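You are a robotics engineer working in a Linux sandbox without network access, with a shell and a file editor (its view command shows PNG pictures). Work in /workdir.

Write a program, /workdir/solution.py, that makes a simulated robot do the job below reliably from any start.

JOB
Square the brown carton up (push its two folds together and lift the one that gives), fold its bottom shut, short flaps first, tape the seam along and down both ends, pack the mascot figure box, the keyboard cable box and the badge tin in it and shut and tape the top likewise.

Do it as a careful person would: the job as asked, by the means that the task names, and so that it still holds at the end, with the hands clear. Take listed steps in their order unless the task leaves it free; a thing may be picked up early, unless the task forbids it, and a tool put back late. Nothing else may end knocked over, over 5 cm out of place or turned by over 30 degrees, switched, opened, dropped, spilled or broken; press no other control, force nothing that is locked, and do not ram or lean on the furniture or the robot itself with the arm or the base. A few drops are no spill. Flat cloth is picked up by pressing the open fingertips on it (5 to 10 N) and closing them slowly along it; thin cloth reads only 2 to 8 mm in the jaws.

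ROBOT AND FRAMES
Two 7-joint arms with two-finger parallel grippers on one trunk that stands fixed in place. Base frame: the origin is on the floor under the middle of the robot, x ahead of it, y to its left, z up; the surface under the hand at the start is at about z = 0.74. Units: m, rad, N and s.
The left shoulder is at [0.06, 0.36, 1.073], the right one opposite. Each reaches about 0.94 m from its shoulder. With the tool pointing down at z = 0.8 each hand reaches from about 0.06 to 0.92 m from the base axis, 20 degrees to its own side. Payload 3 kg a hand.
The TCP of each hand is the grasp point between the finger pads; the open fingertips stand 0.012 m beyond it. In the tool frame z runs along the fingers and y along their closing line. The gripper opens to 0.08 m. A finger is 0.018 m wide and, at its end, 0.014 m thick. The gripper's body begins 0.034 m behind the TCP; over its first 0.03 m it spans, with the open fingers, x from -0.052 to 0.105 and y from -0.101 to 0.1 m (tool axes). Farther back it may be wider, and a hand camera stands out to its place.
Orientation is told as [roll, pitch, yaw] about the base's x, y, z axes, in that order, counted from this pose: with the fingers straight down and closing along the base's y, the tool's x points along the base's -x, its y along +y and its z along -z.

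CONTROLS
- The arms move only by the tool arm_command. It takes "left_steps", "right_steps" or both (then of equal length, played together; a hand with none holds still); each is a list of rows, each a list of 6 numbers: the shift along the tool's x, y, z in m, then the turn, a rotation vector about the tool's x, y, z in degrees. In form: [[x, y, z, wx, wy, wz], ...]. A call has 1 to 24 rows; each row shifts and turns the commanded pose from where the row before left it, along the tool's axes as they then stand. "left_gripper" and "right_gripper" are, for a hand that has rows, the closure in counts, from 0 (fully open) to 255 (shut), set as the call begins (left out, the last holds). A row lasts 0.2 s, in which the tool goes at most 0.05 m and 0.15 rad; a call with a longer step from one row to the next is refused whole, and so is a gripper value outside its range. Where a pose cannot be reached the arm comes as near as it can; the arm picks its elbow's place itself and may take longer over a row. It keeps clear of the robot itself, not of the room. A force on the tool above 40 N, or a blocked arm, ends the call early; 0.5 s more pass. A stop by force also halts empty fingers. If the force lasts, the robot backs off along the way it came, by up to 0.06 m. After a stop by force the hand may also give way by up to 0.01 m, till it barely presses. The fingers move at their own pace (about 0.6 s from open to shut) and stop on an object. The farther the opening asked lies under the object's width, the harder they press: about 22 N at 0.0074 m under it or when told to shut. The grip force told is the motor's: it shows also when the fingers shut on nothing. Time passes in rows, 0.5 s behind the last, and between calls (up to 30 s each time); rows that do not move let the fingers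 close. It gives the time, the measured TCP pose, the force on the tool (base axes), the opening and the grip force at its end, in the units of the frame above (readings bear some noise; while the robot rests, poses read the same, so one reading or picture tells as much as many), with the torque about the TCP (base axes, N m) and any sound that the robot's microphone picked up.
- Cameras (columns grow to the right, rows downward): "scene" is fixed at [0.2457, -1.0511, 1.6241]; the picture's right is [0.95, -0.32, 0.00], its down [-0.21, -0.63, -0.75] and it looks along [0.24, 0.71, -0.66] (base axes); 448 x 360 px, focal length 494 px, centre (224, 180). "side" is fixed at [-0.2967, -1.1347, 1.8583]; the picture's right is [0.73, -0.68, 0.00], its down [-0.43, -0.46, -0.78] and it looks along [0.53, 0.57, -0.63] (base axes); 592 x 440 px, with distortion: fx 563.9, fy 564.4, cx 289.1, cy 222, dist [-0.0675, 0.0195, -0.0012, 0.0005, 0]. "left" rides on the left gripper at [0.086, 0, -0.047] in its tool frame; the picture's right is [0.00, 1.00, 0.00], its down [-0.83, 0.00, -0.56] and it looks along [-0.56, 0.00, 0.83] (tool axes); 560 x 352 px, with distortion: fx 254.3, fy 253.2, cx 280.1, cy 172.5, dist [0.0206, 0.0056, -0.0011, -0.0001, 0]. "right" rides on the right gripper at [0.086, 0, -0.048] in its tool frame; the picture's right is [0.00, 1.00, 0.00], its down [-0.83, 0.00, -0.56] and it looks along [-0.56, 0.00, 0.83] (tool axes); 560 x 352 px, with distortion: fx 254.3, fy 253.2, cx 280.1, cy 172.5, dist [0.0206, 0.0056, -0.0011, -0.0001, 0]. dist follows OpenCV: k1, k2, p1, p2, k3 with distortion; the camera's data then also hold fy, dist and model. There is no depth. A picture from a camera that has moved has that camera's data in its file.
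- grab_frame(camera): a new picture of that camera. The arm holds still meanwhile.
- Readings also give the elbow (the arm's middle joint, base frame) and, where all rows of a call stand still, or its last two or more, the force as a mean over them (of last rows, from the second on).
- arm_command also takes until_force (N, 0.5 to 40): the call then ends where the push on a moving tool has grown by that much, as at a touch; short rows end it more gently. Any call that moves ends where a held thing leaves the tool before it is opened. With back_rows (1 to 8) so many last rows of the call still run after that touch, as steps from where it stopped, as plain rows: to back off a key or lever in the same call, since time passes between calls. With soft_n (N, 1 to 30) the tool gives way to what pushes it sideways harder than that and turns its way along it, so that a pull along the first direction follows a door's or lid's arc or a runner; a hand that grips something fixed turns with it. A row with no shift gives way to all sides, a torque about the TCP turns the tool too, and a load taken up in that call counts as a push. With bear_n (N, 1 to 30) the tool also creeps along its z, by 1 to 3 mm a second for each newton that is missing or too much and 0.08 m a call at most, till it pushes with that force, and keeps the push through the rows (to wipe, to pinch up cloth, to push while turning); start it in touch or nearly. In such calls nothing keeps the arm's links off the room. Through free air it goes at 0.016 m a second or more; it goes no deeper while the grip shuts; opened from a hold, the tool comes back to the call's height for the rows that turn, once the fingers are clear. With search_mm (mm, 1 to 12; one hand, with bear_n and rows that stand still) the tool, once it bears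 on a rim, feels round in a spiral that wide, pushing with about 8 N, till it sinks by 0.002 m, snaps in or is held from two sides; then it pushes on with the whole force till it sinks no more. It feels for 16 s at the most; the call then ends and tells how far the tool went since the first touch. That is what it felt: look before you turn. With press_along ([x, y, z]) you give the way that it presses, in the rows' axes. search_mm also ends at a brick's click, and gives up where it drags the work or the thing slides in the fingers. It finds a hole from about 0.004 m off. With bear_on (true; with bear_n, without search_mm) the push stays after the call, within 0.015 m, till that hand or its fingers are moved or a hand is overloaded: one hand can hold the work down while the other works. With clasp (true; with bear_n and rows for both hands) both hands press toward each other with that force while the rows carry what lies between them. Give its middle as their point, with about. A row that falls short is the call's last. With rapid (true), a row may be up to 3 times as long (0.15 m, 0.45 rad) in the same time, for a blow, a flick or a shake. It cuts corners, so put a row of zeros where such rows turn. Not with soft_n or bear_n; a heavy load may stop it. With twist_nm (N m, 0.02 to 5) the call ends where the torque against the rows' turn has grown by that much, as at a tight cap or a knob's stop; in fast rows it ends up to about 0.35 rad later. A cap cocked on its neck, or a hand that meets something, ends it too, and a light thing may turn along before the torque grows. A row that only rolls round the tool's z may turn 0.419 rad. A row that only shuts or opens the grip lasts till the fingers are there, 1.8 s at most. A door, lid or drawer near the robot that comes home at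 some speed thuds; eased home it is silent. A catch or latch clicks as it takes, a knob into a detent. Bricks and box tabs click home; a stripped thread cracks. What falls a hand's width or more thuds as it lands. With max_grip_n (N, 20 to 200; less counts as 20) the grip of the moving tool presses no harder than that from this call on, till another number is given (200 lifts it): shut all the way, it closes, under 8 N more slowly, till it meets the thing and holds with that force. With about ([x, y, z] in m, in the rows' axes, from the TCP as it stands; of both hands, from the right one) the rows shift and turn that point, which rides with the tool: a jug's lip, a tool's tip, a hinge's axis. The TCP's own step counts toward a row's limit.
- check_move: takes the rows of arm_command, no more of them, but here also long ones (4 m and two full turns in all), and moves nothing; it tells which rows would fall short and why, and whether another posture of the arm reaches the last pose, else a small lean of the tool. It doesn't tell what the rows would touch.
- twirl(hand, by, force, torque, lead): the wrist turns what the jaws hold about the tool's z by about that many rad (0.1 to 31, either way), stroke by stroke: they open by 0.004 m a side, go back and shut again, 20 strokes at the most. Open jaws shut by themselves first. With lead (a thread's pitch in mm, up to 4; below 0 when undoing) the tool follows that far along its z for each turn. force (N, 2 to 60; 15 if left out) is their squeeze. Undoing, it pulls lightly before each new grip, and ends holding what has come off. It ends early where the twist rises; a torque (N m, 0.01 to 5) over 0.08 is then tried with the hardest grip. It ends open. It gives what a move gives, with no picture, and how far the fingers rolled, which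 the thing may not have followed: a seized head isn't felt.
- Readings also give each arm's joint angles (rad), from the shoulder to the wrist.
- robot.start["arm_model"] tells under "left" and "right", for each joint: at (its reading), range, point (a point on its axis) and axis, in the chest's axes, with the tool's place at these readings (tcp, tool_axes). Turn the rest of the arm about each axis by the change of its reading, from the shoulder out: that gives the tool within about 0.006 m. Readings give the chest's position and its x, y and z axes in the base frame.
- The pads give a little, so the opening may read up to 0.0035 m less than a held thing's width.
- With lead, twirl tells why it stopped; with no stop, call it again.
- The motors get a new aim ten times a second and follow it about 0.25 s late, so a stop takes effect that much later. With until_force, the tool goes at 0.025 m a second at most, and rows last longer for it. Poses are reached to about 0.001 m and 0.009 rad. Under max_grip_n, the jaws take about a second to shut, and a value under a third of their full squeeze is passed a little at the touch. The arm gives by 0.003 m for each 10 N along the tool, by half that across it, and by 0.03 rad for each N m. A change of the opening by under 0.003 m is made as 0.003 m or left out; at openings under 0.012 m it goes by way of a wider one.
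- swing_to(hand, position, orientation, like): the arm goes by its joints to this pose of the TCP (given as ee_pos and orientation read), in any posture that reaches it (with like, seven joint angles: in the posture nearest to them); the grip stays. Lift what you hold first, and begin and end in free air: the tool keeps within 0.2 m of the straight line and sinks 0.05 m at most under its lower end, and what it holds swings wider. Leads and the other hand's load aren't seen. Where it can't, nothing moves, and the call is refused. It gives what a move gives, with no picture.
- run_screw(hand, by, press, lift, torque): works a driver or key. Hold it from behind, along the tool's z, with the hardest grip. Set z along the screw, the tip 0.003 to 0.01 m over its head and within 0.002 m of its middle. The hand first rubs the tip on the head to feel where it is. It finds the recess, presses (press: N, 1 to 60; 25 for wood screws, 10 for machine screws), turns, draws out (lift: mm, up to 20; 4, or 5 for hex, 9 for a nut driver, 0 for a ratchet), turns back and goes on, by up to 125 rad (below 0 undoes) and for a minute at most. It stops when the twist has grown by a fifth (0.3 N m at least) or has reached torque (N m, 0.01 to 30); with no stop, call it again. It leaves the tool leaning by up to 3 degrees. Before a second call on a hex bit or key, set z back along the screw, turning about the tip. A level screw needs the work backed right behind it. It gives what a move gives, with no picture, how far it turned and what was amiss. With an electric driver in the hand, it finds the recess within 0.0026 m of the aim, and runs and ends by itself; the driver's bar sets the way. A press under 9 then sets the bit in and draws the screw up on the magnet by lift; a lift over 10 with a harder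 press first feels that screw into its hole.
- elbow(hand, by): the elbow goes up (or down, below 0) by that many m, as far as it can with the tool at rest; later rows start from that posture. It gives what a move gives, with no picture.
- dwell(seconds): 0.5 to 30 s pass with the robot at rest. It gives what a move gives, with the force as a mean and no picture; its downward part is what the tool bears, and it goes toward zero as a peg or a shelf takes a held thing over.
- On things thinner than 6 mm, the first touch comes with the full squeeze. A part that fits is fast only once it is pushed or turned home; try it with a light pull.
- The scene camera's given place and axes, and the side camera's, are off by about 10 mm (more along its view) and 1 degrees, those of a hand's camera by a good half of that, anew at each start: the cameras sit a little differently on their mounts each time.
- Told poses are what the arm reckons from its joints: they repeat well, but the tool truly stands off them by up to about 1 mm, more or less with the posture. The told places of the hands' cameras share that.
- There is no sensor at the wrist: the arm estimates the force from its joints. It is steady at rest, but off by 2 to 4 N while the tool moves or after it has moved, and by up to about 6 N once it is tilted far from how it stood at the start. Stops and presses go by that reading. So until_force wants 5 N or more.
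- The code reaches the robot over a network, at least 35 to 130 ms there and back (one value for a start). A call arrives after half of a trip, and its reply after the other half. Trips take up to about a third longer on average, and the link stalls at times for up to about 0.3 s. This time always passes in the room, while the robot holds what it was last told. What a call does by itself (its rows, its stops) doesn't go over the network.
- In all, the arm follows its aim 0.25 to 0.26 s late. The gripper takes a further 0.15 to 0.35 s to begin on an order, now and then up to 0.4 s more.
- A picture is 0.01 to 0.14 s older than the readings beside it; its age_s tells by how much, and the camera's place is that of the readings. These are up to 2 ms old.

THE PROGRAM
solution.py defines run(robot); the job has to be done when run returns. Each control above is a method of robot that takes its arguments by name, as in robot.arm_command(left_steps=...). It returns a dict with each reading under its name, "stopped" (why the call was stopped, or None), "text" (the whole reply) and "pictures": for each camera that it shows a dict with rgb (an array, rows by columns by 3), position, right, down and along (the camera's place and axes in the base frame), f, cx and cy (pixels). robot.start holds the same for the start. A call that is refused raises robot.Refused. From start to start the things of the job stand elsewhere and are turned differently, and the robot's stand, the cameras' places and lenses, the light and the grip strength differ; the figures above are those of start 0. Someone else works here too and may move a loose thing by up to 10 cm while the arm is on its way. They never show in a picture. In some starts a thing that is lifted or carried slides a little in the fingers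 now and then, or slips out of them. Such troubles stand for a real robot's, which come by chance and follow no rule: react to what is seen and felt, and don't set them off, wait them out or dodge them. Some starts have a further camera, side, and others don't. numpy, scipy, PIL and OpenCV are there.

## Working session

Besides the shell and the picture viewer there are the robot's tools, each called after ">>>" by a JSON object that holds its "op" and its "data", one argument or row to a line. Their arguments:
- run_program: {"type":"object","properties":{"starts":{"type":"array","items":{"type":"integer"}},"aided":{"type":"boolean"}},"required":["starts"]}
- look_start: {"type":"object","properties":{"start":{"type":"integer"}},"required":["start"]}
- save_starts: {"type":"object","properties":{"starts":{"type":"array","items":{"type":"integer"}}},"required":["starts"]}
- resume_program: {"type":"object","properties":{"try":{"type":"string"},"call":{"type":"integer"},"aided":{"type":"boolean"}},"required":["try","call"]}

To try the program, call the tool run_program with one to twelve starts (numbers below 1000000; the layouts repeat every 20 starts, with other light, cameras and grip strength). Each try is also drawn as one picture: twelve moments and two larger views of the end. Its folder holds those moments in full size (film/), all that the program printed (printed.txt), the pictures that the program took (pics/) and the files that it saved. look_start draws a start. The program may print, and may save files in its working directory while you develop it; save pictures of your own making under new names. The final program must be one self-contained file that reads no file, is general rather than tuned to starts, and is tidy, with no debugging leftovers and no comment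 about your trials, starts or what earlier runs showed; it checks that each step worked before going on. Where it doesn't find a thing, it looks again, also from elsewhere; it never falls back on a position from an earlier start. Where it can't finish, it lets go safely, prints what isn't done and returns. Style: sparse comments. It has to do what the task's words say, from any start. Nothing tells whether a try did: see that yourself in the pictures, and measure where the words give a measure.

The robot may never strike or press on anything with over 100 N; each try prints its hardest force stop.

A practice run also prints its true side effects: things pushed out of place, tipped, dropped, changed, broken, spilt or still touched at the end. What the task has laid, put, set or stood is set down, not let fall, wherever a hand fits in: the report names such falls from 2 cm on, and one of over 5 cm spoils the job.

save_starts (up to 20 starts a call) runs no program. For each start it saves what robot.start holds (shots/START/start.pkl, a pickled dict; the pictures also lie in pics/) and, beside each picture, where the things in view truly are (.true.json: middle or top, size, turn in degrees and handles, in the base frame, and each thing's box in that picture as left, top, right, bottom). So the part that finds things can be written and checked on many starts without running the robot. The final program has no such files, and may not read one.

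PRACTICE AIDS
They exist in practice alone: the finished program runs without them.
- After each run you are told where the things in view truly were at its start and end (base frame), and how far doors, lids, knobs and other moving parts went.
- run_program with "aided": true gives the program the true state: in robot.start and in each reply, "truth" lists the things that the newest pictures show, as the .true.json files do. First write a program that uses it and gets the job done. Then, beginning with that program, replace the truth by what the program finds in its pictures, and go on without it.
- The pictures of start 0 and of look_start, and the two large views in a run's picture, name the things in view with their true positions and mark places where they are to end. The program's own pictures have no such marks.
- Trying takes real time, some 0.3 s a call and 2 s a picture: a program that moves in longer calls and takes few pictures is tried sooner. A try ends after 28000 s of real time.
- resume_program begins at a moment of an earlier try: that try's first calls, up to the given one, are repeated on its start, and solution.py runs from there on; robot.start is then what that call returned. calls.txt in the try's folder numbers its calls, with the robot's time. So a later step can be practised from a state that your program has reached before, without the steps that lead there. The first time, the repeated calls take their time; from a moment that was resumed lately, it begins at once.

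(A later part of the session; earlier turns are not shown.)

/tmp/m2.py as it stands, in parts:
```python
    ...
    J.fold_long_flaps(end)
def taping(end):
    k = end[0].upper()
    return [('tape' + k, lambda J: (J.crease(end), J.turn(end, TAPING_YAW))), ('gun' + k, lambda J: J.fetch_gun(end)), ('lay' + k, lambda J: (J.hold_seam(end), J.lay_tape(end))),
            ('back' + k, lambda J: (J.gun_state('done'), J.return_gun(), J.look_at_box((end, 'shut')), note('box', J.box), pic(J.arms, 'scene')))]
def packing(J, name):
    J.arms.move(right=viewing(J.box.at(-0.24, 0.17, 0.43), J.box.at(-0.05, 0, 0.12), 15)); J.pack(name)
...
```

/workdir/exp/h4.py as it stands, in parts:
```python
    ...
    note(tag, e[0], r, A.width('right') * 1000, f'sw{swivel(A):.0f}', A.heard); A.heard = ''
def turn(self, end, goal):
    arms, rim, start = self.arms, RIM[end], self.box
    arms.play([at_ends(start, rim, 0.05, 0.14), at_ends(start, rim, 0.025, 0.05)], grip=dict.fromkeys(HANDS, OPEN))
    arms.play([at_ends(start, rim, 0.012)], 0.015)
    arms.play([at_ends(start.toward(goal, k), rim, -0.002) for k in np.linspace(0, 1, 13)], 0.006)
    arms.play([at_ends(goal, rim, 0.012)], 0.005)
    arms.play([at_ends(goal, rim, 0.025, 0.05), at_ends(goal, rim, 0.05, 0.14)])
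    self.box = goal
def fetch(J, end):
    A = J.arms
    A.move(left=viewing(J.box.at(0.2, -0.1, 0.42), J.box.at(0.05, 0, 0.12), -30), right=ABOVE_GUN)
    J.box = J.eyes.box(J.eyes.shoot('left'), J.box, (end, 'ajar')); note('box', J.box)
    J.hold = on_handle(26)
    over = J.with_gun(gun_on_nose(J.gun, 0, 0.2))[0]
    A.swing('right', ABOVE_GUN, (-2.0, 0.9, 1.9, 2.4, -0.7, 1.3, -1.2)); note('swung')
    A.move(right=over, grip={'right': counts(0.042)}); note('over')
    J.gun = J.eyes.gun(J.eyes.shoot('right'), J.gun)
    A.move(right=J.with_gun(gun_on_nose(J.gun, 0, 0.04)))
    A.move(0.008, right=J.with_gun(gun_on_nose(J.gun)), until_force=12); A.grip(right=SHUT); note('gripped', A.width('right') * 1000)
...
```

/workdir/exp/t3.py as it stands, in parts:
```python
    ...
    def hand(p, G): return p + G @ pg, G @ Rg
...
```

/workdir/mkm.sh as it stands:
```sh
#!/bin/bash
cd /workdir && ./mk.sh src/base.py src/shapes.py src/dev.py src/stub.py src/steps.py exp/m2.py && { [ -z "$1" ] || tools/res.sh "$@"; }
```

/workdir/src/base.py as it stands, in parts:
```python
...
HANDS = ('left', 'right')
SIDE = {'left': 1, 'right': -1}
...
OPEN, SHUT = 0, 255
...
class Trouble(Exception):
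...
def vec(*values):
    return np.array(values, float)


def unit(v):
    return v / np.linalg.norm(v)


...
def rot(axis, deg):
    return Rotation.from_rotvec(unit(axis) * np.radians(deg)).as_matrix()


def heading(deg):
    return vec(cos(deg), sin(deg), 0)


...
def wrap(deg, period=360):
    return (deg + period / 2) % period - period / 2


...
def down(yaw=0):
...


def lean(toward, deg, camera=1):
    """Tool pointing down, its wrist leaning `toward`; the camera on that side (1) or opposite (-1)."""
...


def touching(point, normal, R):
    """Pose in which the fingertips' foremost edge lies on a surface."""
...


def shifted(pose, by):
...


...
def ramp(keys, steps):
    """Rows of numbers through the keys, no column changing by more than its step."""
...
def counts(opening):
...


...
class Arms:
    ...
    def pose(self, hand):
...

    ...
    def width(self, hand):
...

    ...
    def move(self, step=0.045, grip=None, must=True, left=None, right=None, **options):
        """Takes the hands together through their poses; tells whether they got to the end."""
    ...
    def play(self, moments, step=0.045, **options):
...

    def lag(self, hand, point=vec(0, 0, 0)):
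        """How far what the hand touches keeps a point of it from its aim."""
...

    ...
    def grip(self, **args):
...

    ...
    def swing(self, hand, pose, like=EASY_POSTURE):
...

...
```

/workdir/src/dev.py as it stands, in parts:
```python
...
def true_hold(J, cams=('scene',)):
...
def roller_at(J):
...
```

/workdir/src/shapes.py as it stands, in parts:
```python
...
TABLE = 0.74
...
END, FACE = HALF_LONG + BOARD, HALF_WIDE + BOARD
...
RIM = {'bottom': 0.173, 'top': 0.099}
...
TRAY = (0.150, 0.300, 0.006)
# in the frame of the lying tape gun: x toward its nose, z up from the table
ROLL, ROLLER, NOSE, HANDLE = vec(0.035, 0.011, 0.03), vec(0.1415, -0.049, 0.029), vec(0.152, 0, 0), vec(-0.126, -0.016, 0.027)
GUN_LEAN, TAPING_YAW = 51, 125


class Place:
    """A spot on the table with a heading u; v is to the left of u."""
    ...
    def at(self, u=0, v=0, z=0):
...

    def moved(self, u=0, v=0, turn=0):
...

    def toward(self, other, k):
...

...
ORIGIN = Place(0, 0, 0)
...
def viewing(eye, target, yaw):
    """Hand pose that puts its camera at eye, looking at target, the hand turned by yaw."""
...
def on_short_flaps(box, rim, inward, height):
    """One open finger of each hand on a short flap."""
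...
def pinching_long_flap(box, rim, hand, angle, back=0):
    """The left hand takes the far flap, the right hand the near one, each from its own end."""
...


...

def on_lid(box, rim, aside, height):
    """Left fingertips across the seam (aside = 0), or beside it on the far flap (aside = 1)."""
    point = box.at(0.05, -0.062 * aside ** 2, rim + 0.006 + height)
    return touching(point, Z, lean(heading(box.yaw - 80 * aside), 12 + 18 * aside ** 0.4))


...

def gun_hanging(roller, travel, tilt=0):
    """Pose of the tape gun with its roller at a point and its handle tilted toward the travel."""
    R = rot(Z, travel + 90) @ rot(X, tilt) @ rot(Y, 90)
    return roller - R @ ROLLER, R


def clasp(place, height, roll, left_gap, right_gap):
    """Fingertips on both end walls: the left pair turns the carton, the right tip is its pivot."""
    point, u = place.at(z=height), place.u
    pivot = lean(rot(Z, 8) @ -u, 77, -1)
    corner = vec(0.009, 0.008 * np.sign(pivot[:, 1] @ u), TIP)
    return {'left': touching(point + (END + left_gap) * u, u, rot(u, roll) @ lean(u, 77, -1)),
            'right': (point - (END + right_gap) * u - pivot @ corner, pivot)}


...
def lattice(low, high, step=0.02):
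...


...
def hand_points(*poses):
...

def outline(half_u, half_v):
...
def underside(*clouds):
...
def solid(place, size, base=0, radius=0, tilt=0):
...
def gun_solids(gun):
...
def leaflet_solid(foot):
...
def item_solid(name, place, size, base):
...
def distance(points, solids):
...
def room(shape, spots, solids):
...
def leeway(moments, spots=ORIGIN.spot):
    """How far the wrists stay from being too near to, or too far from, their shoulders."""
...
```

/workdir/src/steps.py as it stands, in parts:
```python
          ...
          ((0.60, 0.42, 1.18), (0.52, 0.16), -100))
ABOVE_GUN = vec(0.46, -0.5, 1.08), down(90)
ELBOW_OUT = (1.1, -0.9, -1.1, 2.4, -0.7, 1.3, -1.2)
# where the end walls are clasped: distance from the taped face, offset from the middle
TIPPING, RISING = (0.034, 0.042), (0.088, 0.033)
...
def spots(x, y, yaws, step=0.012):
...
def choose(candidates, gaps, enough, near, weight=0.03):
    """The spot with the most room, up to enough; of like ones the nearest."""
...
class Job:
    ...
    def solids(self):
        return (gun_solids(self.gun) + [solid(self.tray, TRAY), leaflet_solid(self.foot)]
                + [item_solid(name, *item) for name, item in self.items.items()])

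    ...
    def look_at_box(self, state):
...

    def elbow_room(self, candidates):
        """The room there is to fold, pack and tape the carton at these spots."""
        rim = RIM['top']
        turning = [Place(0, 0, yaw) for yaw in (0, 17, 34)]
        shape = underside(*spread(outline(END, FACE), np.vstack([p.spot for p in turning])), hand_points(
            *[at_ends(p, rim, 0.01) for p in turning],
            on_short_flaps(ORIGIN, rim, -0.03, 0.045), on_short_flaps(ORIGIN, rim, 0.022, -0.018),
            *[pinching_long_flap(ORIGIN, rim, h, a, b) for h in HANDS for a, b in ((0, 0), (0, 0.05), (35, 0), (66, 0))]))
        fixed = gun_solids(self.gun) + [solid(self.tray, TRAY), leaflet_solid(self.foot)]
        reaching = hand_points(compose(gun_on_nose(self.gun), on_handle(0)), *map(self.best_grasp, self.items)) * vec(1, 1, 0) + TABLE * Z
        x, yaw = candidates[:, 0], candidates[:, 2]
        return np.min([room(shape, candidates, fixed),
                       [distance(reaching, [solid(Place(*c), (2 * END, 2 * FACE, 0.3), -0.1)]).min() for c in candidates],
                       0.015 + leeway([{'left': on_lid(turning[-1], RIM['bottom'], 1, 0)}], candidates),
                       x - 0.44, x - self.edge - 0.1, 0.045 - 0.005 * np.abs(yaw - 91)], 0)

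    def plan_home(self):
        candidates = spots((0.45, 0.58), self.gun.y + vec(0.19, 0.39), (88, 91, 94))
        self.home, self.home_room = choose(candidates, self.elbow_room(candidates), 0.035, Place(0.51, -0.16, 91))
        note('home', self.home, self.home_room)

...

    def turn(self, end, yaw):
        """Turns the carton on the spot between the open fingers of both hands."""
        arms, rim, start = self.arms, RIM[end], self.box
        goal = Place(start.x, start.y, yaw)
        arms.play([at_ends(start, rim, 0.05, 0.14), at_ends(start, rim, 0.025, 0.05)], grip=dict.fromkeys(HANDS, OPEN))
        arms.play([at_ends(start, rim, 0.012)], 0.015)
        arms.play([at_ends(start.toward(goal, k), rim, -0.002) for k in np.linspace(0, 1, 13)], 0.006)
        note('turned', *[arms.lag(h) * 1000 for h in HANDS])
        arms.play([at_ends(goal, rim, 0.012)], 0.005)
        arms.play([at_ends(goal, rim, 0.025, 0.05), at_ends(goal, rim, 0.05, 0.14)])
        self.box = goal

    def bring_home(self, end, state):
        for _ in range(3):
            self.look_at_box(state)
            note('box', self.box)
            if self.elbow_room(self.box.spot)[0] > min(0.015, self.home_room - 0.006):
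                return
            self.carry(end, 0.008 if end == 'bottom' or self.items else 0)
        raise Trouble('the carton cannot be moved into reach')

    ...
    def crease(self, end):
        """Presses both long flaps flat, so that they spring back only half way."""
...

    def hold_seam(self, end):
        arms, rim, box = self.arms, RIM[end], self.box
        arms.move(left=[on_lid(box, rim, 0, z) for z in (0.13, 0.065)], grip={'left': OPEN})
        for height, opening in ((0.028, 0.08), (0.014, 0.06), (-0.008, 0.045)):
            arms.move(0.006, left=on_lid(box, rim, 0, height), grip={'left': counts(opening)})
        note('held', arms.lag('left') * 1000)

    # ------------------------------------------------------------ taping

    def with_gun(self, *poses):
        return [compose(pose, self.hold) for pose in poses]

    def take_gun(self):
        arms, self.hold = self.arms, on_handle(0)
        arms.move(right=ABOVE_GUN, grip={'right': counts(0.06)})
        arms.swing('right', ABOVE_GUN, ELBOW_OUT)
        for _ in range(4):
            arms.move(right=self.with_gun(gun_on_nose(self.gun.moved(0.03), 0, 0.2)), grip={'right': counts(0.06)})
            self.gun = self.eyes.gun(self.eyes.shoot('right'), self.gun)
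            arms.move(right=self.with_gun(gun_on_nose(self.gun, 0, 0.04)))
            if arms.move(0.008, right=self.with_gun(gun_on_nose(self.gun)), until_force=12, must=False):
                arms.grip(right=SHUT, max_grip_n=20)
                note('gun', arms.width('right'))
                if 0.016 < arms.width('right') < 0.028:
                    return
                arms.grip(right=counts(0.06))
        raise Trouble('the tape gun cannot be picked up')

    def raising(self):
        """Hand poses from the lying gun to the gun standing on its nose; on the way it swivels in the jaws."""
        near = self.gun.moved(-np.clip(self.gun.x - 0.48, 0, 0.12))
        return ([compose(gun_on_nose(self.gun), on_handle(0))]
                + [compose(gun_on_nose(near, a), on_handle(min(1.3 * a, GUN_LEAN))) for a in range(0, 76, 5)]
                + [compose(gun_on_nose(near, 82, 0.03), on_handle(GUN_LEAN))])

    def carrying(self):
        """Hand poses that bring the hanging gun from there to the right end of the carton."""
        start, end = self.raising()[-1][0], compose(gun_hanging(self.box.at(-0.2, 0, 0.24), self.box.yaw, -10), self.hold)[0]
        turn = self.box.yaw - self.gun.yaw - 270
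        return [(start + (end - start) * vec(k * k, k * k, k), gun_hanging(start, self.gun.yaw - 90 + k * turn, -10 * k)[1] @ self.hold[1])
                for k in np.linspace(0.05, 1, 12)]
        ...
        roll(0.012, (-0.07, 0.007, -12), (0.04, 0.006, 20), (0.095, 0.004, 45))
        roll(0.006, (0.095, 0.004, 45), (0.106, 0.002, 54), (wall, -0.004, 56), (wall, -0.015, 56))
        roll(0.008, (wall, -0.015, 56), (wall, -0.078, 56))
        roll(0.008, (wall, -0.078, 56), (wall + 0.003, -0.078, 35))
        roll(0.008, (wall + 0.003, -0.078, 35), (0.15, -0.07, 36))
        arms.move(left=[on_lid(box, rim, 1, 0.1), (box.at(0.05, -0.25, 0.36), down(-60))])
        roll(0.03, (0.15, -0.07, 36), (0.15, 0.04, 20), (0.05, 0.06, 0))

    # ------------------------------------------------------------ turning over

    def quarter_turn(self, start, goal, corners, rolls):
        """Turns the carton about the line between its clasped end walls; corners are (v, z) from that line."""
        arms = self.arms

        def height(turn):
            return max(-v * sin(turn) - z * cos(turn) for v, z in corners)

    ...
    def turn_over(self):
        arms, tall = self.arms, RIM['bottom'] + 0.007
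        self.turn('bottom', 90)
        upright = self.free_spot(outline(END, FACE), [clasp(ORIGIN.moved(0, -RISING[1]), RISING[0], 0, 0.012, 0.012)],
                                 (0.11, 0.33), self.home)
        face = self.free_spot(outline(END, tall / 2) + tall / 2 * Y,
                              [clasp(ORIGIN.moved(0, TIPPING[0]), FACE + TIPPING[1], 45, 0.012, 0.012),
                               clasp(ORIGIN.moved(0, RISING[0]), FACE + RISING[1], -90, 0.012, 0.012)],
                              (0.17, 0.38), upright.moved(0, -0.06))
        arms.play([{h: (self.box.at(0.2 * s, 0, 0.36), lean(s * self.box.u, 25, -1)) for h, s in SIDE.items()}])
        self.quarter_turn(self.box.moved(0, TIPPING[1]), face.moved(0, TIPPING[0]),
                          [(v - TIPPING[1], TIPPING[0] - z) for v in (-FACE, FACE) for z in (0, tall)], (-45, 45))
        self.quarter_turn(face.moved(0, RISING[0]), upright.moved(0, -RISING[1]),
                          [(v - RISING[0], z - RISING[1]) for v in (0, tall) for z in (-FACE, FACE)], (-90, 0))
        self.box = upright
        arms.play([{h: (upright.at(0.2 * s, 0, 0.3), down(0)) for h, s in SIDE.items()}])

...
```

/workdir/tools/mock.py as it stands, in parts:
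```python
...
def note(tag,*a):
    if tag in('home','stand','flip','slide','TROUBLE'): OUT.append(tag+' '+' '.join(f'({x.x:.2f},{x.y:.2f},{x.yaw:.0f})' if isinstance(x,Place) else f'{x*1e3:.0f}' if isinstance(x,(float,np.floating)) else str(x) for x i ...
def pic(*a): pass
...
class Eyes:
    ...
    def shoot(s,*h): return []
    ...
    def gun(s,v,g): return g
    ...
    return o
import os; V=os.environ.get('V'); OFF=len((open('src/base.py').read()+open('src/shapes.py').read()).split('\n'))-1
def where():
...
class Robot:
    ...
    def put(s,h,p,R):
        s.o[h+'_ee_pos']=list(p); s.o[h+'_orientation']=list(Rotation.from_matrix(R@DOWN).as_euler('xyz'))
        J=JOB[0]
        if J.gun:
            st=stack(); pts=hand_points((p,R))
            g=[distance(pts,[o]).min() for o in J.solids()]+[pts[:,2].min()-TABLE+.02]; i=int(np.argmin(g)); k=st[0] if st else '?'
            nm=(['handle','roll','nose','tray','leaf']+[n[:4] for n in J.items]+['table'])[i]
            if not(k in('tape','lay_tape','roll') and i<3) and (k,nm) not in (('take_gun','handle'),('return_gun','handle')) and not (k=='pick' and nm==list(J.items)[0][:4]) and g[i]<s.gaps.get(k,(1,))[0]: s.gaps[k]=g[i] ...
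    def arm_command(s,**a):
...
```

```bash
cd /workdir && cp src/steps.py exp/steps_tail.py && cp src/shapes.py exp/shapes_tail.py && python3 - <<'E'
import re
s=open('src/shapes.py').read()
s=s.replace("""ROLL, ROLLER, NOSE, HANDLE = vec(0.035, 0.011, 0.03), vec(0.1415, -0.049, 0.029), vec(0.152, 0, 0), vec(-0.126, -0.016, 0.027)
GUN_LEAN, TAPING_YAW = 51, 125
""","""ROLL, ROLLER, HANDLE = vec(0.035, 0.011, 0.03), vec(0.1415, -0.049, 0.029), vec(-0.038, -0.016, 0.036)
GUN_LEAN, TAPING_YAW = 30, 123
""")
a=s.index('def on_lid('); b=s.index('def gun_hanging(')
s=s[:a]+'''def on_seam(box, rim, along, height):
    return touching(box.at(along, 0, rim + 0.006 + height), Z, lean(box.u, 13))


def at_walls(place, half, rim, gap, height=0):
    """Open fingers against two opposite walls, half from the middle along the place's heading."""
    return {h: touching(place.at(s * (half + gap), 0, rim - 0.028 + height), s * place.u, lean(s * place.u, 25))
            for h, s in SIDE.items()}


def compose(a, b):
    return a[0] + a[1] @ b[0], a[1] @ b[1]


def on_handle(angle=GUN_LEAN):
    """Pose of the hand in the frame of the tape gun; once lifted, the gun's tail rests against the hand."""
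    return HANDLE, lean(-X, angle, -1)


def gun_lying(gun, above=0):
    return gun.at(z=above), rot(Z, gun.yaw)


'''+s[b:]
open('src/shapes.py','w').write(s)

s=open('src/steps.py').read()
s=s.replace("""ABOVE_GUN = vec(0.46, -0.5, 1.08), down(90)
ELBOW_OUT = (1.1, -0.9, -1.1, 2.4, -0.7, 1.3, -1.2)
""","""ABOVE_GUN = vec(0.46, -0.5, 1.04), down(0)
GUN_POSTURE = (-0.25, 0.1, 0.1, 2.55, 1.8, 0.2, 1.1)
""")
a=s.index('    def elbow_room('); b=s.index('    def plan_home(')
s=s[:a]+'''    def fixed(self):
        return gun_solids(self.gun) + [solid(self.tray, TRAY), leaflet_solid(self.foot)]

    def elbow_room(self, candidates):
        """The room there is to fold and pack the carton at these spots."""
        rim = RIM['top']
        shape = underside(outline(END, FACE), hand_points(
            at_walls(ORIGIN, END, rim, 0.01), on_short_flaps(ORIGIN, rim, -0.03, 0.045), on_short_flaps(ORIGIN, rim, 0.022, -0.018),
            *[pinching_long_flap(ORIGIN, rim, h, a, b) for h in HANDS for a, b in ((0, 0), (0, 0.05), (35, 0), (66, 0))]))
        reaching = hand_points(*map(self.best_grasp, self.items)) * vec(1, 1, 0) + TABLE * Z if self.items else ORIGIN.at()[None]
        x, yaw = candidates[:, 0], candidates[:, 2]
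        return np.min([room(shape, candidates, self.fixed()),
                       [distance(reaching, [solid(Place(*c), (2 * END, 2 * FACE, 0.3), -0.1)]).min() for c in candidates],
                       0.015 + leeway([{'left': on_seam(ORIGIN, RIM['bottom'], 0, 0)}], candidates),
                       x - 0.44, x - self.edge - 0.1, 0.045 - 0.005 * np.abs(yaw - 91)], 0)

    def taping_spot(self, end):
        """Where the carton can be taped and turned right round."""
        rim = RIM[end]
        turns = [Place(0, 0, -yaw) for yaw in range(0, 91, 15)]
        moments = [at_walls(p, half, rim, 0.012) for p in turns for half in (END, FACE)]
        shape = underside(lattice((0, 0, TABLE), (0, 0, TABLE)), [ORIGIN.at() + np.hypot(END, FACE) * heading(a) for a in range(0, 360, 8)],
                          hand_points(*moments))
        candidates = spots((0.44, 0.58), self.gun.y + vec(0.23, 0.39), (TAPING_YAW,))
        gaps = np.min([room(shape, candidates, self.solids()), candidates[:, 0] - self.edge - 0.1,
                       0.015 + leeway(moments + [{'left': on_seam(ORIGIN, rim, 0.05, 0)}], candidates)], 0)
        spot, gap = choose(candidates, gaps, 0.03, self.box)
        note('taping', spot, gap)
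        return spot

'''+s[b:]
a=s.index('    def turn(self'); b=s.index('    def bring_home(')
s=s[:a]+'''    def turn(self, end, goal):
        """Slides the carton to a place between the open fingers of both hands, turning it by 90 degrees at most."""
        arms, rim = self.arms, RIM[end]
        turn = wrap(goal.yaw - self.box.yaw, 180.01) if abs(wrap(goal.yaw - self.box.yaw, 180)) < 80 else -90
        turn += wrap(goal.yaw - self.box.yaw - turn, 180)
        quarters = round((80 - self.box.yaw - turn / 2) / 90)
        start = self.box.moved(turn=90 * quarters)
        stop, half = Place(goal.x, goal.y, start.yaw + turn), FACE if quarters % 2 else END
        arms.play([at_walls(start, half, rim, 0.05, 0.14), at_walls(start, half, rim, 0.025, 0.05)], grip=dict.fromkeys(HANDS, OPEN))
        arms.play([at_walls(start, half, rim, 0.012)], 0.015)
        arms.play([at_walls(start, half, rim, -0.002)], 0.005)
        arms.play([at_walls(start.toward(stop, k), half, rim, -0.002) for k in np.linspace(0, 1, 3 + int(abs(turn) / 4))[1:]], 0.014)
        note('turned', *[arms.lag(h) * 1000 for h in HANDS])
        arms.play([at_walls(stop, half, rim, 0.012)], 0.005)
        arms.play([at_walls(stop, half, rim, 0.025, 0.05), at_walls(stop, half, rim, 0.05, 0.14)])
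        self.box = Place(goal.x, goal.y, 90 + wrap(goal.yaw - 90, 180))

'''+s[b:]
a=s.index('    def hold_seam('); b=s.index('    # ------------------------------------------------------------ turning over')
s=s[:a]+'''    def hold_seam(self, end):
        arms, rim, box = self.arms, RIM[end], self.box
        arms.move(left=[on_seam(box, rim, 0.05, z) for z in (0.13, 0.065)], grip={'left': OPEN})
        for height, opening in ((0.028, 0.08), (0.014, 0.06), (-0.008, 0.045)):
            arms.move(0.006, left=on_seam(box, rim, 0.05, height), grip={'left': counts(opening)})
        note('held', arms.lag('left') * 1000)

    # ------------------------------------------------------------ taping

    def with_gun(self, *poses):
        return [compose(pose, self.hold) for pose in poses]

    def take_gun(self):
        arms = self.arms
        arms.move(right=ABOVE_GUN, grip={'right': counts(0.042)})
        for _ in range(4):
            self.hold = on_handle(GUN_LEAN - 4)
            arms.swing('right', self.with_gun(gun_lying(self.gun, 0.16))[0], GUN_POSTURE)
            note('over')
            self.gun = self.eyes.gun(self.eyes.shoot('right'), self.gun)
            arms.move(right=self.with_gun(gun_lying(self.gun, 0.04)))
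            if arms.move(0.008, right=self.with_gun(gun_lying(self.gun)), until_force=12, must=False):
                arms.grip(right=SHUT)
                self.hold = on_handle()
                arms.move(0.02, right=self.with_gun(gun_lying(self.gun, 0.06)))
                self.gun_state('lifted')
                if 0.016 < arms.width('right') < 0.028:
                    return
            arms.move(right=self.with_gun(gun_lying(self.gun, 0.06)), grip={'right': counts(0.042)})
        raise Trouble('the tape gun cannot be picked up')

    def carrying(self, end):
        """Hand poses from above the gun's place to where it hangs beside the carton's right end."""
        (start, R), (goal, goal_R) = self.with_gun(gun_lying(self.gun, 0.06), rolling(self.box, RIM[end], *HOVER))
        turn = Rotation.from_matrix(goal_R @ R.T).as_rotvec()
        turn -= 2 * np.pi * unit(turn) * (turn @ R[:, 2] > 0)
        return [(start + k * (goal - start) + 4 * k * (1 - k) * vec(0, -0.06, 0.04), Rotation.from_rotvec(k * turn).as_matrix() @ R)
                for k in np.linspace(0, 1, 25)]

    def fetch_gun(self, end, state):
        arms = self.arms
        arms.move(left=viewing(self.box.at(0.2, -0.1, 0.42), self.box.at(0.05, 0, 0.12), -30), right=ABOVE_GUN)
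        self.box = self.eyes.box(self.eyes.shoot('left'), self.box, (end, state))
        note('box', self.box)
        self.take_gun()
        arms.move(0.03, right=self.carrying(end))
        self.gun_state('hung', True)

    def return_gun(self, end):
        arms = self.arms
        arms.move(0.03, right=self.carrying(end)[::-1])
        self.gun_state('back', True)
        arms.move(0.02, right=self.with_gun(gun_lying(self.gun, 0.015)))
        arms.move(0.004, right=self.with_gun(gun_lying(self.gun, -0.006)), until_force=8, must=False)
        note('laid', (arms.pose('right')[0] - self.gun.at()) * 1000)
        arms.grip(right=counts(0.042))
        arms.move(right=shifted(arms.aim['right'], 0.16 * Z))
        arms.swing('right', ABOVE_GUN)

    def gun_state(self, tag, fix=False):
        h = self.hold; e = true_hold(self); r = roller_at(self)
        if not fix: self.hold = h
        note(tag, e[0], r, self.arms.width('right') * 1000, self.arms.heard)
        self.arms.heard = ''

    def lay_strip(self, end):
        """Tapes from half way down the right end wall to beyond the middle of the seam, and cuts the tape there."""
        arms, rim, box = self.arms, RIM[end], self.box
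        keys = [HOVER]

        def roll(step, *more):
            arms.move(step, right=self.with_gun(*[rolling(box.moved(0, SIDEWAYS), rim, *key) for key in ramp([keys[-1], *more], (0.05, 0.05, 5))[1:]]))
            keys.extend(more)
            self.gun_state(str(more[-1]))

        roll(0.03, (-0.137, -0.05, -48))
        roll(0.005, (-0.114, -0.05, -48))
        roll(0.008, (-0.114, -0.006, -48))
        roll(0.004, (-0.116, 0.002, -42), (-0.113, 0.008, -30), (-0.106, 0.009, -22))
        roll(0.006, (-0.09, 0.008, -18), (-0.05, 0.008, -18))
        arms.move(0.012, left=[on_seam(box, rim, s, h) for s, h in ((0.05, 0.008), (0.092, 0.008), (0.092, -0.005))])
        note('hop', arms.lag('left') * 1000)
        roll(0.012, (0.035, 0.008, -18))
        roll(0.012, (0.035, 0.008, -30))
        roll(0.012, (0.035, 0.008, -36))
        roll(0.012, (0.035, 0.008, -42))
        roll(0.008, (0.033, 0.02, -42))
        roll(0.03, (0.02, 0.05, -40), HOVER)
        arms.move(left=[on_seam(box, rim, 0.092, 0.1), viewing(box.at(0.08, 0, 0.38), box.at(0, 0, 0.16), -50)])
        pic(arms, 'left')

'''+s[b:]
s=s.replace("self.turn('bottom', 90)","self.turn('bottom', Place(self.box.x, self.box.y, 90))")
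s=s.replace("""        return (gun_solids(self.gun) + [solid(self.tray, TRAY), leaflet_solid(self.foot)]
                + [item_solid(name, *item) for name, item in self.items.items()])""","""        return self.fixed() + [item_solid(name, *item) for name, item in self.items.items()]""")
s=s.replace("GUN_POSTURE = (","HOVER, SIDEWAYS = (-0.19, 0.05, -20), 0\nGUN_POSTURE = (")
open('src/steps.py','w').write(s)
s=open('src/shapes.py').read()
a=s.index('def gun_hanging('); b=s.index('def clasp(')
s=s[:a]+'''def rolling(box, rim, along, height, tilt):
    """Pose of the tape gun with its roller over the seam's line and its handle tilted toward the travel."""
    R = rot(Z, box.yaw + 90) @ rot(X, tilt) @ rot(Y, 90)
    return box.at(along, 0, rim + 0.006 + height) - R @ ROLLER, R


'''+s[b:]
open('src/shapes.py','w').write(s)
s=open('exp/m2.py').read()
a=s.index('def taping('); b=s.index('def packing(')
s=s[:a]+'''def half_turn(J, end):
    spot = J.box; J.turn(end, spot.moved(turn=-90)); pic(J.arms, 'scene'); note('quarter'); J.turn(end, spot)
def taping(end):
    k = end[0].upper()
    return [('tape' + k, lambda J: (J.crease(end), J.turn(end, J.taping_spot(end)))),
            ('gun' + k, lambda J: J.fetch_gun(end, 'ajar')), ('lay' + k, lambda J: (J.hold_seam(end), J.lay_strip(end))), ('back' + k, lambda J: J.return_gun(end)),
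            ('half' + k, lambda J: half_turn(J, end)),
            ('gun2' + k, lambda J: J.fetch_gun(end, 'shut')), ('lay2' + k, lambda J: (J.hold_seam(end), J.lay_strip(end))),
            ('back2' + k, lambda J: (J.return_gun(end), J.look_at_box((end, 'shut')), note('box', J.box), pic(J.arms, 'scene')))]
'''+s[b:]
open('exp/m2.py','w').write(s)
s=open('tools/mock.py').read()
s=s.replace("('home','stand',","('home','taping','stand',").replace("('tape','lay_tape','roll')","('lay_strip','fetch_gun')")
open('tools/mock.py','w').write(s)
E
(V=1 python3 tools/mock.py exp/m2.py 0 2 > /tmp/a 2>&1 &  V=1 python3 tools/mock.py exp/m2.py 10 1 > /tmp/b 2>&1; wait); cut -c1-330 /tmp/a /tmp/b
```

```text
   look_at_flat:59<make_room:122 arms 5 [ 0.65  0.71  0.16  1.48 -0.13  0.96 -0.64] [-0.06  0.21  0.1   2.29 -0.03  0.64 -1.6 ]
   carry:197<bring_home:223 arms -30 [ 0.38  0.6   0.84  1.53 -0.46  1.22 -0.31] [-0.58 -0.55  0.26  2.44  0.24  1.38 -0.8 ]
   look_at_box:69<bring_home:219 arms -35 [ 0.39  0.57  0.86  1.45 -0.43  1.32 -0.33] [-0.58 -0.55  0.26  2.44  0.24  1.38 -0.8 ]
   look_at_box:72<bring_home:219 arms -28 [ 0.06 -0.02  0.83  1.97  0.19  1.13  0.45] [-0.49 -0.7   0.34  2.53  0.34  1.41 -0.69]
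   fold_long_flaps:247 left -0.01 q7 [0.03 0.01 0.85 1.95 0.19 1.13 0.56] -> [-0.11  0.54  0.75  1.97  1.5   0.73  0.77] [ 0.57 -0.09  0.98]
   fold_long_flaps:252 arms 2 [-0.03  0.56  0.81  2.    1.99  0.57 -0.22] [-0.73 -0.26  1.1   2.65  0.38  0.65  0.08]
   fold_long_flaps:254 arms -11 [-0.03  0.56  0.81  2.    1.99  0.57 -0.22] [-0.58 -0.58  0.82  2.47  0.46  1.13 -0.02]
   crease:272 arms -42 [ 0.11  0.81  0.87  1.68 -0.52  0.68 -0.51] [-0.08 -0.21  0.25  2.72  0.68  0.66 -1.91]
   crease:274 arms -42 [ 0.08  0.72  0.97  1.47 -0.41  0.97 -0.58] [-0.11 -0.59  0.22  2.67  0.54  1.07 -1.73]
   lay_strip:364 left 0.08 q4 [ 0.03  0.44  0.82  2.   -0.46  0.65  0.11] -> [ 0.56  0.98  0.68  0.68 -0.49  1.84  0.09] [ 0.54 -0.17  1.05]
   lay_strip:364 arms 0 [ 0.56  0.98  0.68  0.68 -0.49  1.84  0.09] [-0.35  0.06  0.1   2.07  1.36  0.88 -1.52]
   turn:214 left -9.00 q4 [ 0.16  1.28  1.04  0.78 -0.56  1.52 -1.79] -> [ 0.34  1.22  0.81  0.38 -0.34  1.81 -1.87] [ 0.69 -0.09  1.03]
   turn:214 right 0.10 q4 [ 0.42 -0.23  0.03  2.91  1.13  0.06 -1.23] -> [ 0.04 -0.8   0.23  2.99  0.57  0.59 -0.76] [ 0.4  -0.27  1.03]
   turn:208 left -4.36 q4 [ 0.44  1.29  0.81  0.15 -0.35  1.86 -1.78] -> [ 1.62  1.53  1.52 -1.31 -1.31  1.29 -0.72] [ 0.48 -0.08  0.94]
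   turn:214 left -9.00 q4 [ 0.17  1.14  0.86  0.96 -0.35  1.39 -1.8 ] -> [ 0.39  1.21  0.78  0.35 -0.31  1.81 -1.85] [ 0.66 -0.1   1.03]
   fetch_gun:317 left -1.58 q4 [ 0.35  1.15  0.76  0.46 -0.27  1.78 -1.72] -> [ 0.71  1.35  0.93 -0.42 -0.59  2.4  -0.1 ] [ 0.56 -0.02  1.1 ]
   lay_strip:364 left 0.10 q4 [ 0.49  0.33  0.34  2.02 -0.11  0.59 -0.11] -> [ 0.7   0.91  0.3   0.7  -0.19  1.8   0.  ] [ 0.54 -0.17  1.05]
   look_at_box:69 left -9.00 q4 [ 0.75  0.97  0.25  0.51 -0.17  1.92 -0.02] -> [ 0.75  0.97  0.25  0.51 -0.17  1.92 -0.02] [ 0.54 -0.17  1.08]
   turn_over:406 left -0.54 q7 [-0.24  0.18  0.85  2.1   0.36  0.71 -1.37] -> [-0.98  0.3   1.59  2.08  0.08  0.83 -4.18] [0.54 0.02 1.1 ]
   look_at_box:69<bring_home:219 arms -0 [ 0.51  0.5   0.67  1.46 -0.32  1.29 -0.39] [ 0.07 -0.63 -0.36  2.49 -0.09  1.37 -0.55]
   look_at_box:72<bring_home:219 arms 6 [ 0.3  -0.02  0.59  1.97  0.18  1.13  0.45] [ 0.16 -0.67 -0.2   2.54  0.02  1.35 -0.37]
   pick:437<pack:449 left 0.04 q7 [0.25 0.04 0.51 2.28 0.08 0.94 0.6 ] -> [ 0.16  0.4   0.56  2.42 -1.58  0.42  2.04] [0.4  0.01 0.81]
   pick:438<pack:449 left -0.07 q7 [ 0.17  0.43  0.56  2.41 -1.61  0.43  2.06] -> [ 0.11  0.54  0.61  2.37 -1.73  0.5   2.14] [0.4  0.01 0.78]
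   pick:439<pack:449 left -0.06 q7 [ 0.08  0.55  0.64  2.37 -1.74  0.52  2.14] -> [ 0.04  0.57  0.68  2.37 -1.75  0.54  2.13] [0.4  0.01 0.78]
   pick:440<pack:449 left 0.07 q7 [-0.03  0.43  0.76  2.43 -1.58  0.49  2.  ] -> [ 0.1  -0.36  0.75  2.54 -0.07  0.56  0.8 ] [0.4  0.01 1.05]
   pack:457 left -9.00 q4 [0.58 0.77 0.44 1.2  0.1  1.35 0.85] -> [0.67 1.11 0.42 0.52 0.05 1.87 0.94] [ 0.51 -0.23  1.01]
   pick:430<pack:449 left -9.00 q4 [0.74 1.26 0.42 0.22 0.02 2.02 0.96] -> [0.74 1.26 0.42 0.22 0.02 2.02 0.96] [ 0.51 -0.23  1.02]
   pick:431<pack:449 left -9.00 q4 [ 0.68  1.1   0.42  0.52 -0.01  1.88  0.85] -> [ 1.11  1.92  0.68 -1.36 -0.89  2.55 -0.01] [0.43 0.11 0.97]
   pick:437<pack:449 left -0.37 q7 [ 0.96 -0.09 -0.37  2.42  0.03  0.93  0.39] -> [ 0.31  0.31  0.21  2.49 -2.17  0.27  2.45] [0.42 0.11 0.8 ]
   pick:438<pack:449 left -0.36 q7 [ 0.21  0.34  0.32  2.49 -2.18  0.31  2.44] -> [-0.19  0.52  0.69  2.49 -2.21  0.51  2.33] [0.42 0.11 0.77]
   pick:439<pack:449 left -0.20 q7 [-0.29  0.56  0.77  2.5  -2.2   0.55  2.28] -> [-0.38  0.61  0.85  2.52 -2.2   0.61  2.23] [0.42 0.11 0.77]
   pick:440<pack:449 left -0.05 q7 [-0.53  0.49  1.01  2.57 -2.06  0.55  2.12] -> [ 0.39 -0.45  0.24  2.77 -0.35  0.35  0.76] [0.42 0.11 1.04]
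   pack:452 left -9.00 q4 [ 0.49 -0.44  0.14  2.75 -0.29  0.41  0.58] -> [0.93 1.   0.06 0.74 0.   1.87 1.  ] [ 0.45 -0.21  0.97]
   pack:456 left 0.02 q4 [ 0.92  1.11  0.07  0.89 -0.01  1.61  0.99] -> [ 0.93  1.03  0.08  0.62 -0.    1.95  1.  ] [ 0.45 -0.21  0.99]
   pack:457 left -9.00 q4 [0.88 1.14 0.12 0.42 0.04 2.01 0.98] -> [0.68 0.99 0.3  0.72 0.13 1.81 0.91] [ 0.51 -0.23  1.01]
   pick:430<pack:449 left -9.00 q4 [0.71 1.15 0.34 0.42 0.1  1.94 0.94] -> [0.71 1.15 0.34 0.42 0.1  1.94 0.94] [ 0.51 -0.23  1.02]
   pick:431<pack:449 left -9.00 q4 [0.66 0.99 0.37 0.72 0.05 1.8  0.84] -> [ 0.16 -0.1   0.23  2.42 -0.1   1.07 -0.34] [0.46 0.22 0.97]
   pack:457 left -9.00 q4 [ 0.61  0.91  0.47  0.92 -0.    1.6   0.93] -> [0.64 1.07 0.46 0.62 0.01 1.83 0.95] [ 0.51 -0.23  1.01]
   look_at_box:69<bring_home:219 left -9.00 q4 [ 0.7   1.19  0.46  0.32 -0.01  2.    0.97] -> [0.62 1.01 0.49 0.62 0.01 1.9  0.99] [ 0.51 -0.23  1.08]
   look_at_box:72<bring_home:219 left 0.09 q4 [ 0.61  0.91  0.5   0.69 -0.01  1.85  0.9 ] -> [ 0.27 -0.02  0.62  1.98  0.18  1.13  0.45] [ 0.39 -0.1   1.12]
   fold_long_flaps:247 left 0.08 q7 [0.27 0.01 0.61 1.96 0.2  1.12 0.56] -> [-0.03  0.69  0.66  1.93  1.54  0.72  0.63] [ 0.57 -0.09  0.9 ]
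   fold_long_flaps:252 arms 8 [ 0.05  0.71  0.71  1.96  2.04  0.62 -0.37] [ 0.21  0.09  0.1   2.67 -0.03  0.38  0.38]
   fold_long_flaps:254 arms -11 [ 0.05  0.71  0.71  1.96  2.04  0.62 -0.37] [ 0.21 -0.28  0.11  2.6   0.04  0.82  0.33]
   crease:272 arms -18 [ 0.25  0.86  0.67  1.68 -0.43  0.54 -0.58] [ 1.51  0.13 -1.27  2.69  1.02  0.55 -2.21]
   crease:274 arms -18 [ 0.18  0.73  0.79  1.56 -0.33  0.8  -0.64] [ 0.79 -0.57 -0.69  2.81 -0.01  0.71 -1.36]
   lay_strip:364 left -9.00 q4 [ 0.49  0.49  0.36  2.   -0.28  0.47  0.04] -> [ 0.76  1.03  0.32  0.5  -0.23  1.89  0.03] [ 0.53 -0.19  1.05]
   turn:214 left -9.00 q4 [ 0.24  1.35  0.91  0.76 -0.48  1.4  -1.83] -> [ 0.29  1.18  0.73  0.67 -0.26  1.58 -1.87] [ 0.68 -0.11  0.96]
   turn:214 right -0.15 q4 [ 0.32  0.05  0.06  2.71  2.16  0.1  -2.34] -> [ 0.08 -0.62  0.23  3.09  0.83  0.34 -1.03] [ 0.39 -0.3   0.96]
   turn:208 right 0.07 q4 [ 0.1  -0.53  0.13  3.02  0.81  0.36 -1.21] -> [ 0.13  0.4  -0.12  2.06  0.5   0.99 -2.48] [ 0.6  -0.3   0.87]
   turn:214 left 0.05 q4 [ 0.19  1.3   0.93  0.93 -0.5   1.32 -1.76] -> [ 0.27  1.24  0.95  0.65 -0.46  1.59 -1.79] [ 0.65 -0.13  0.96]
   turn:214 right 0.11 q4 [ 0.28  0.11  0.12  2.64  2.11  0.07 -2.27] -> [ 0.08 -0.49  0.26  3.    0.87  0.29 -1.04] [ 0.41 -0.28  0.96]
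   lay_strip:364 left -9.00 q4 [ 0.2   0.58  0.66  1.97 -0.59  0.54  0.24] -> [ 0.7   1.07  0.58  0.47 -0.45  1.92  0.07] [ 0.53 -0.19  1.05]
   look_at_box:69 left -9.00 q4 [ 0.88  1.15  0.02  0.17 -0.01  2.06 -0.04] -> [ 0.88  1.15  0.02  0.17 -0.01  2.06 -0.04] [ 0.53 -0.19  1.08]
   look_at_box:72 left -3.30 q4 [ 0.84  1.27  0.05 -0.08  0.03  2.15  0.08] -> [ 0.87  1.64  0.16 -0.99 -0.    2.44  0.49] [ 0.44 -0.07  1.12]
0 678s home (0.49,-0.23,88) 28 slide (0.58,-0.24,-85) stand (0.51,-0.21,-95) 24 taping (0.54,-0.18,123) -0 flip (0.48,-0.23,77) 15 flip (0.61,-0.28,77) 18 taping (0.53,-0.20,123) 6 | slide=3r:roll square_up=5r:roll take_gun=9r:roll return_gun=11r:roll quarter_turn=10l:masc | look_at_box=-9.00lq4 fold_long_flaps=-0.01lq7 turn=-9.
   fold_long_flaps:254 arms -11 [ 0.46  0.28  0.08  2.24  2.06  0.93 -0.1 ] [-0.67 -0.53  1.07  2.33  0.51  1.14  0.09]
   crease:272 arms -1 [ 0.45  0.43  0.3   1.96  0.26  0.54 -1.04] [-0.09 -0.11  0.48  2.62  0.7   0.6  -1.78]
   crease:274 arms -1 [ 0.43  0.31  0.29  1.77  0.23  0.85 -0.99] [-0.09 -0.49  0.42  2.58  0.64  1.01 -1.64]
   lay_strip:364 arms 9 [ 0.48  0.54  0.38  1.35 -0.17  1.54 -0.03] [-0.47 -0.02  0.38  2.17  1.46  0.74 -1.51]
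   return_gun:326 arms 9 [ 0.48  0.54  0.38  1.35 -0.17  1.54 -0.03] [-0.42 -0.03  0.28  2.78  2.14  0.24  0.49]
   look_at_box:69<bring_home:219 arms -26 [ 0.62  0.21  0.35  1.79 -0.08  1.16 -0.56] [ 0.26 -0.51 -0.2   2.43  0.05  1.29 -0.29]
   look_at_box:72<bring_home:219 arms -12 [ 0.51 -0.2   0.24  2.17  0.23  1.14  0.28] [ 0.31 -0.61 -0.11  2.51  0.1   1.29 -0.18]
   pick:437<pack:449 left -0.11 q4 [ 0.58 -0.52  0.09  2.85 -0.09  0.9  -0.89] -> [ 2.18 -0.46 -1.68  2.96  0.98 -0.09 -2.14] [0.32 0.18 0.81]
   pick:440<pack:449 left -0.10 q4 [ 2.09 -0.39 -1.56  2.96  1.03 -0.02 -2.14] -> [ 0.63 -0.86 -0.22  2.93  0.27  0.9  -1.29] [0.32 0.18 1.05]
   fold_long_flaps:247 left -9.00 q7 [-0.46 -0.38  1.07  2.13  0.56  1.25  0.16] -> [-0.74  1.13  1.27  2.17  0.81  0.28  0.89] [0.57 0.01 0.91]
   fold_long_flaps:254 arms -11 [ 0.62  0.45 -0.1   2.2   2.15  1.05 -0.21] [ 0.35 -0.14  0.15  2.45  0.03  0.83  0.46]
   turn:214 right -9.00 q4 [ 0.77  0.1  -0.19  2.62  2.57  0.02 -2.55] -> [ 0.27 -0.61  0.38  3.1   0.83  0.26 -0.71] [ 0.37 -0.22  0.96]
   turn:211 right 0.00 q6 [-0.36  0.5   0.57  2.23  0.25  0.65 -2.12] -> [-0.48  0.58  1.08  2.75  0.88 -0.57 -1.06] [ 0.43 -0.17  0.82]
   turn:213 right 0.02 q6 [-0.45  0.53  1.04  2.78  0.8  -0.55 -0.98] -> [-0.43  0.48  0.99  2.83  0.69 -0.53 -0.85] [ 0.42 -0.18  0.82]
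   turn:214 right -0.50 q3 [-0.54  0.33  1.12  2.89  0.66 -0.43 -0.76] -> [-2.77  0.47  3.36  3.03  0.61  0.16 -0.57] [ 0.39 -0.2   0.96]
   fetch_gun:317 right -0.43 q3 [-2.81  0.52  3.29  3.03  0.46  0.24 -0.49] -> [-2.57  0.52  2.28  2.5  -0.45  1.05  0.02] [ 0.46 -0.5   1.04]
2 673s home (0.50,-0.14,91) 15 slide (0.37,-0.15,-85) stand (0.36,-0.14,-105) 20 taping (0.53,-0.10,123) 0 flip (0.53,-0.09,87) 20 flip (0.47,-0.21,87) 18 taping (0.51,-0.12,123) 0 | slide=3r:roll square_up=1r:roll turn=-2l:leaf[ 0.62 -0.05  0.82]-0.42 take_gun=9r:roll return_gun=11r:roll | fold_long_flaps=-9.00lq7 turn=-9.00rq4
   fold_long_flaps:254 arms -11 [-0.51  0.38  1.01  2.32  1.91  0.75 -0.21] [-0.41 -0.35  0.94  2.3   0.32  1.07  0.33]
   lay_strip:364 arms -12 [ 0.    0.64  0.97  1.46 -0.46  1.57  0.11] [ 0.13 -0.02 -0.14  2.17  1.49  0.67 -1.51]
   return_gun:326 arms -12 [ 0.    0.64  0.97  1.46 -0.46  1.57  0.11] [-0.01  0.23  0.03  2.4   2.34  0.07  0.54]
   turn:214 right -9.00 q6 [ 0.62 -0.06 -0.02  2.82  0.22 -0.06 -0.2 ] -> [ 0.49 -0.52  0.07  2.85  0.11  0.37 -0.11] [ 0.41 -0.14  1.03]
   turn_over:406 left -1.01 q7 [-0.97 -0.23  1.33  2.26  0.81  0.94 -1.84] -> [ 0.26 -0.16  0.06  2.23  0.51  0.98 -4.66] [0.53 0.13 1.1 ]
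   turn_over:406 right -0.72 q7 [ 0.29 -0.15 -0.16  2.37  0.52  0.92 -1.89] -> [ 1.35 -0.65 -1.14  2.3  -0.19  1.02 -4.37] [ 0.53 -0.26  1.1 ]
   fold_long_flaps:254 arms -11 [ 0.26  0.4   0.19  2.3   2.04  1.01 -0.28] [ 0.16 -0.11  0.43  2.41  0.06  0.83  0.53]
   lay_strip:364 left -9.00 q3 [-0.36  0.3   0.97  2.48 -0.5   0.32  0.03] -> [-1.51 -0.53  2.04  1.67  0.42  1.49 -0.45] [ 0.5  -0.03  1.05]
   turn:208 right -0.86 q6 [ 1.6  -0.2  -0.86  2.5   2.69 -0.37 -2.74] -> [ 2.72 -1.44 -1.73  1.4   2.15 -1.3  -4.42] [ 0.56 -0.14  0.87]
   turn:211 right 0.08 q6 [-0.36  0.59  0.72  2.21  0.09  0.57 -1.88] -> [ 0.01  0.48  0.81  2.65  0.92 -0.5  -0.83] [ 0.42 -0.09  0.82]
   turn:213 right 0.09 q6 [ 0.03  0.46  0.79  2.68  0.87 -0.49 -0.78] -> [ 0.06  0.43  0.75  2.72  0.79 -0.49 -0.68] [ 0.41 -0.1   0.82]
10 674s home (0.49,-0.09,91) 35 stand (0.48,-0.10,-100) 21 taping (0.53,-0.06,123) 34 flip (0.46,-0.08,87) 19 flip (0.52,-0.10,97) 24 taping (0.50,-0.04,123) 31 | take_gun=9r:roll return_gun=11r:roll | turn=-9.00rq6 lay_strip=-9.00lq3 turn_over=-1.01lq7 | fold_long_flaps=-11arms lay_strip=-12arms return_gun=-12arms
   fold_long_flaps:254 arms -11 [-0.28  0.46  0.77  2.13  1.81  0.74 -0.11] [-0.52 -0.13  1.    2.17  0.13  1.05  0.4 ]
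   crease:272 arms -22 [-0.16  0.67  0.88  1.88 -0.36  0.61 -0.73] [-0.03  0.05  0.44  2.45  0.57  0.58 -1.65]
   crease:274 arms -22 [-0.22  0.57  0.99  1.68 -0.25  0.91 -0.78] [-0.04 -0.29  0.41  2.43  0.56  0.94 -1.55]
   lay_strip:364 arms -0 [ 0.19  0.76  0.86  1.2  -0.49  1.66  0.1 ] [-0.01  0.05 -0.08  2.09  1.44  0.74 -1.5 ]
   return_gun:326 arms -0 [ 0.19  0.76  0.86  1.2  -0.49  1.66  0.1 ] [-0.13  0.33  0.1   2.29  1.87  0.09  0.9 ]
   turn:214 left 0.05 q4 [-0.06  1.12  0.95  1.1  -0.43  1.4  -1.87] -> [ 0.1   1.12  0.94  0.65 -0.41  1.75 -1.91] [ 0.7  -0.01  1.03]
   look_at_box:69<bring_home:219 left -9.00 q4 [ 0.4   1.08  0.71  0.56 -0.21  2.    0.86] -> [ 0.52  1.16  0.65  0.26 -0.21  2.18  0.85] [ 0.57 -0.1   1.08]
   look_at_box:72<bring_home:219 left -3.87 q4 [ 0.69  1.32  0.59 -0.2  -0.28  2.33  0.69] -> [ 0.94  1.65  0.39 -1.18 -0.43  2.57  0.15] [0.45 0.03 1.12]
   fold_long_flaps:254 arms -11 [ 0.1   0.53  0.34  2.1   1.93  0.91 -0.21] [ 0.38  0.02  0.13  2.26 -0.    0.86  0.5 ]
   crease:272 arms 5 [ 0.2   0.66  0.48  1.89  0.01  0.45 -1.  ] [ 0.83  0.26 -0.38  2.41  0.93  0.52 -1.95]
   crease:274 arms 5 [ 0.15  0.49  0.53  1.76  0.06  0.74 -1.  ] [ 0.87 -0.17 -0.46  2.53  0.41  0.67 -1.48]
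   turn:214 right -9.00 q5 [ 0.69  0.21 -0.04  2.46  2.51 -0.04 -2.43] -> [-0.21 -0.55  0.94  2.88  1.22  0.38 -0.94] [ 0.4  -0.17  0.96]
   turn:214 right -9.00 q4 [ 1.55  0.35 -0.82  2.52  1.93  0.16 -1.66] -> [ 0.42 -0.29  0.16  2.89  0.39  0.11 -0.36] [ 0.43 -0.16  0.96]
1 672s home (0.54,-0.10,91) 39 stand (0.52,-0.12,-100) 30 taping (0.56,-0.10,123) 37 flip (0.53,-0.10,82) 20 flip (0.59,-0.12,87) 19 taping (0.54,-0.08,123) 31 | square_up=8l:masc take_gun=9r:roll return_gun=11r:roll | look_at_box=-9.00lq4 turn=-9.00rq5 | fold_long_flaps=-11arms crease=-22arms lay_strip=-0arms return_gun=-0arms
```

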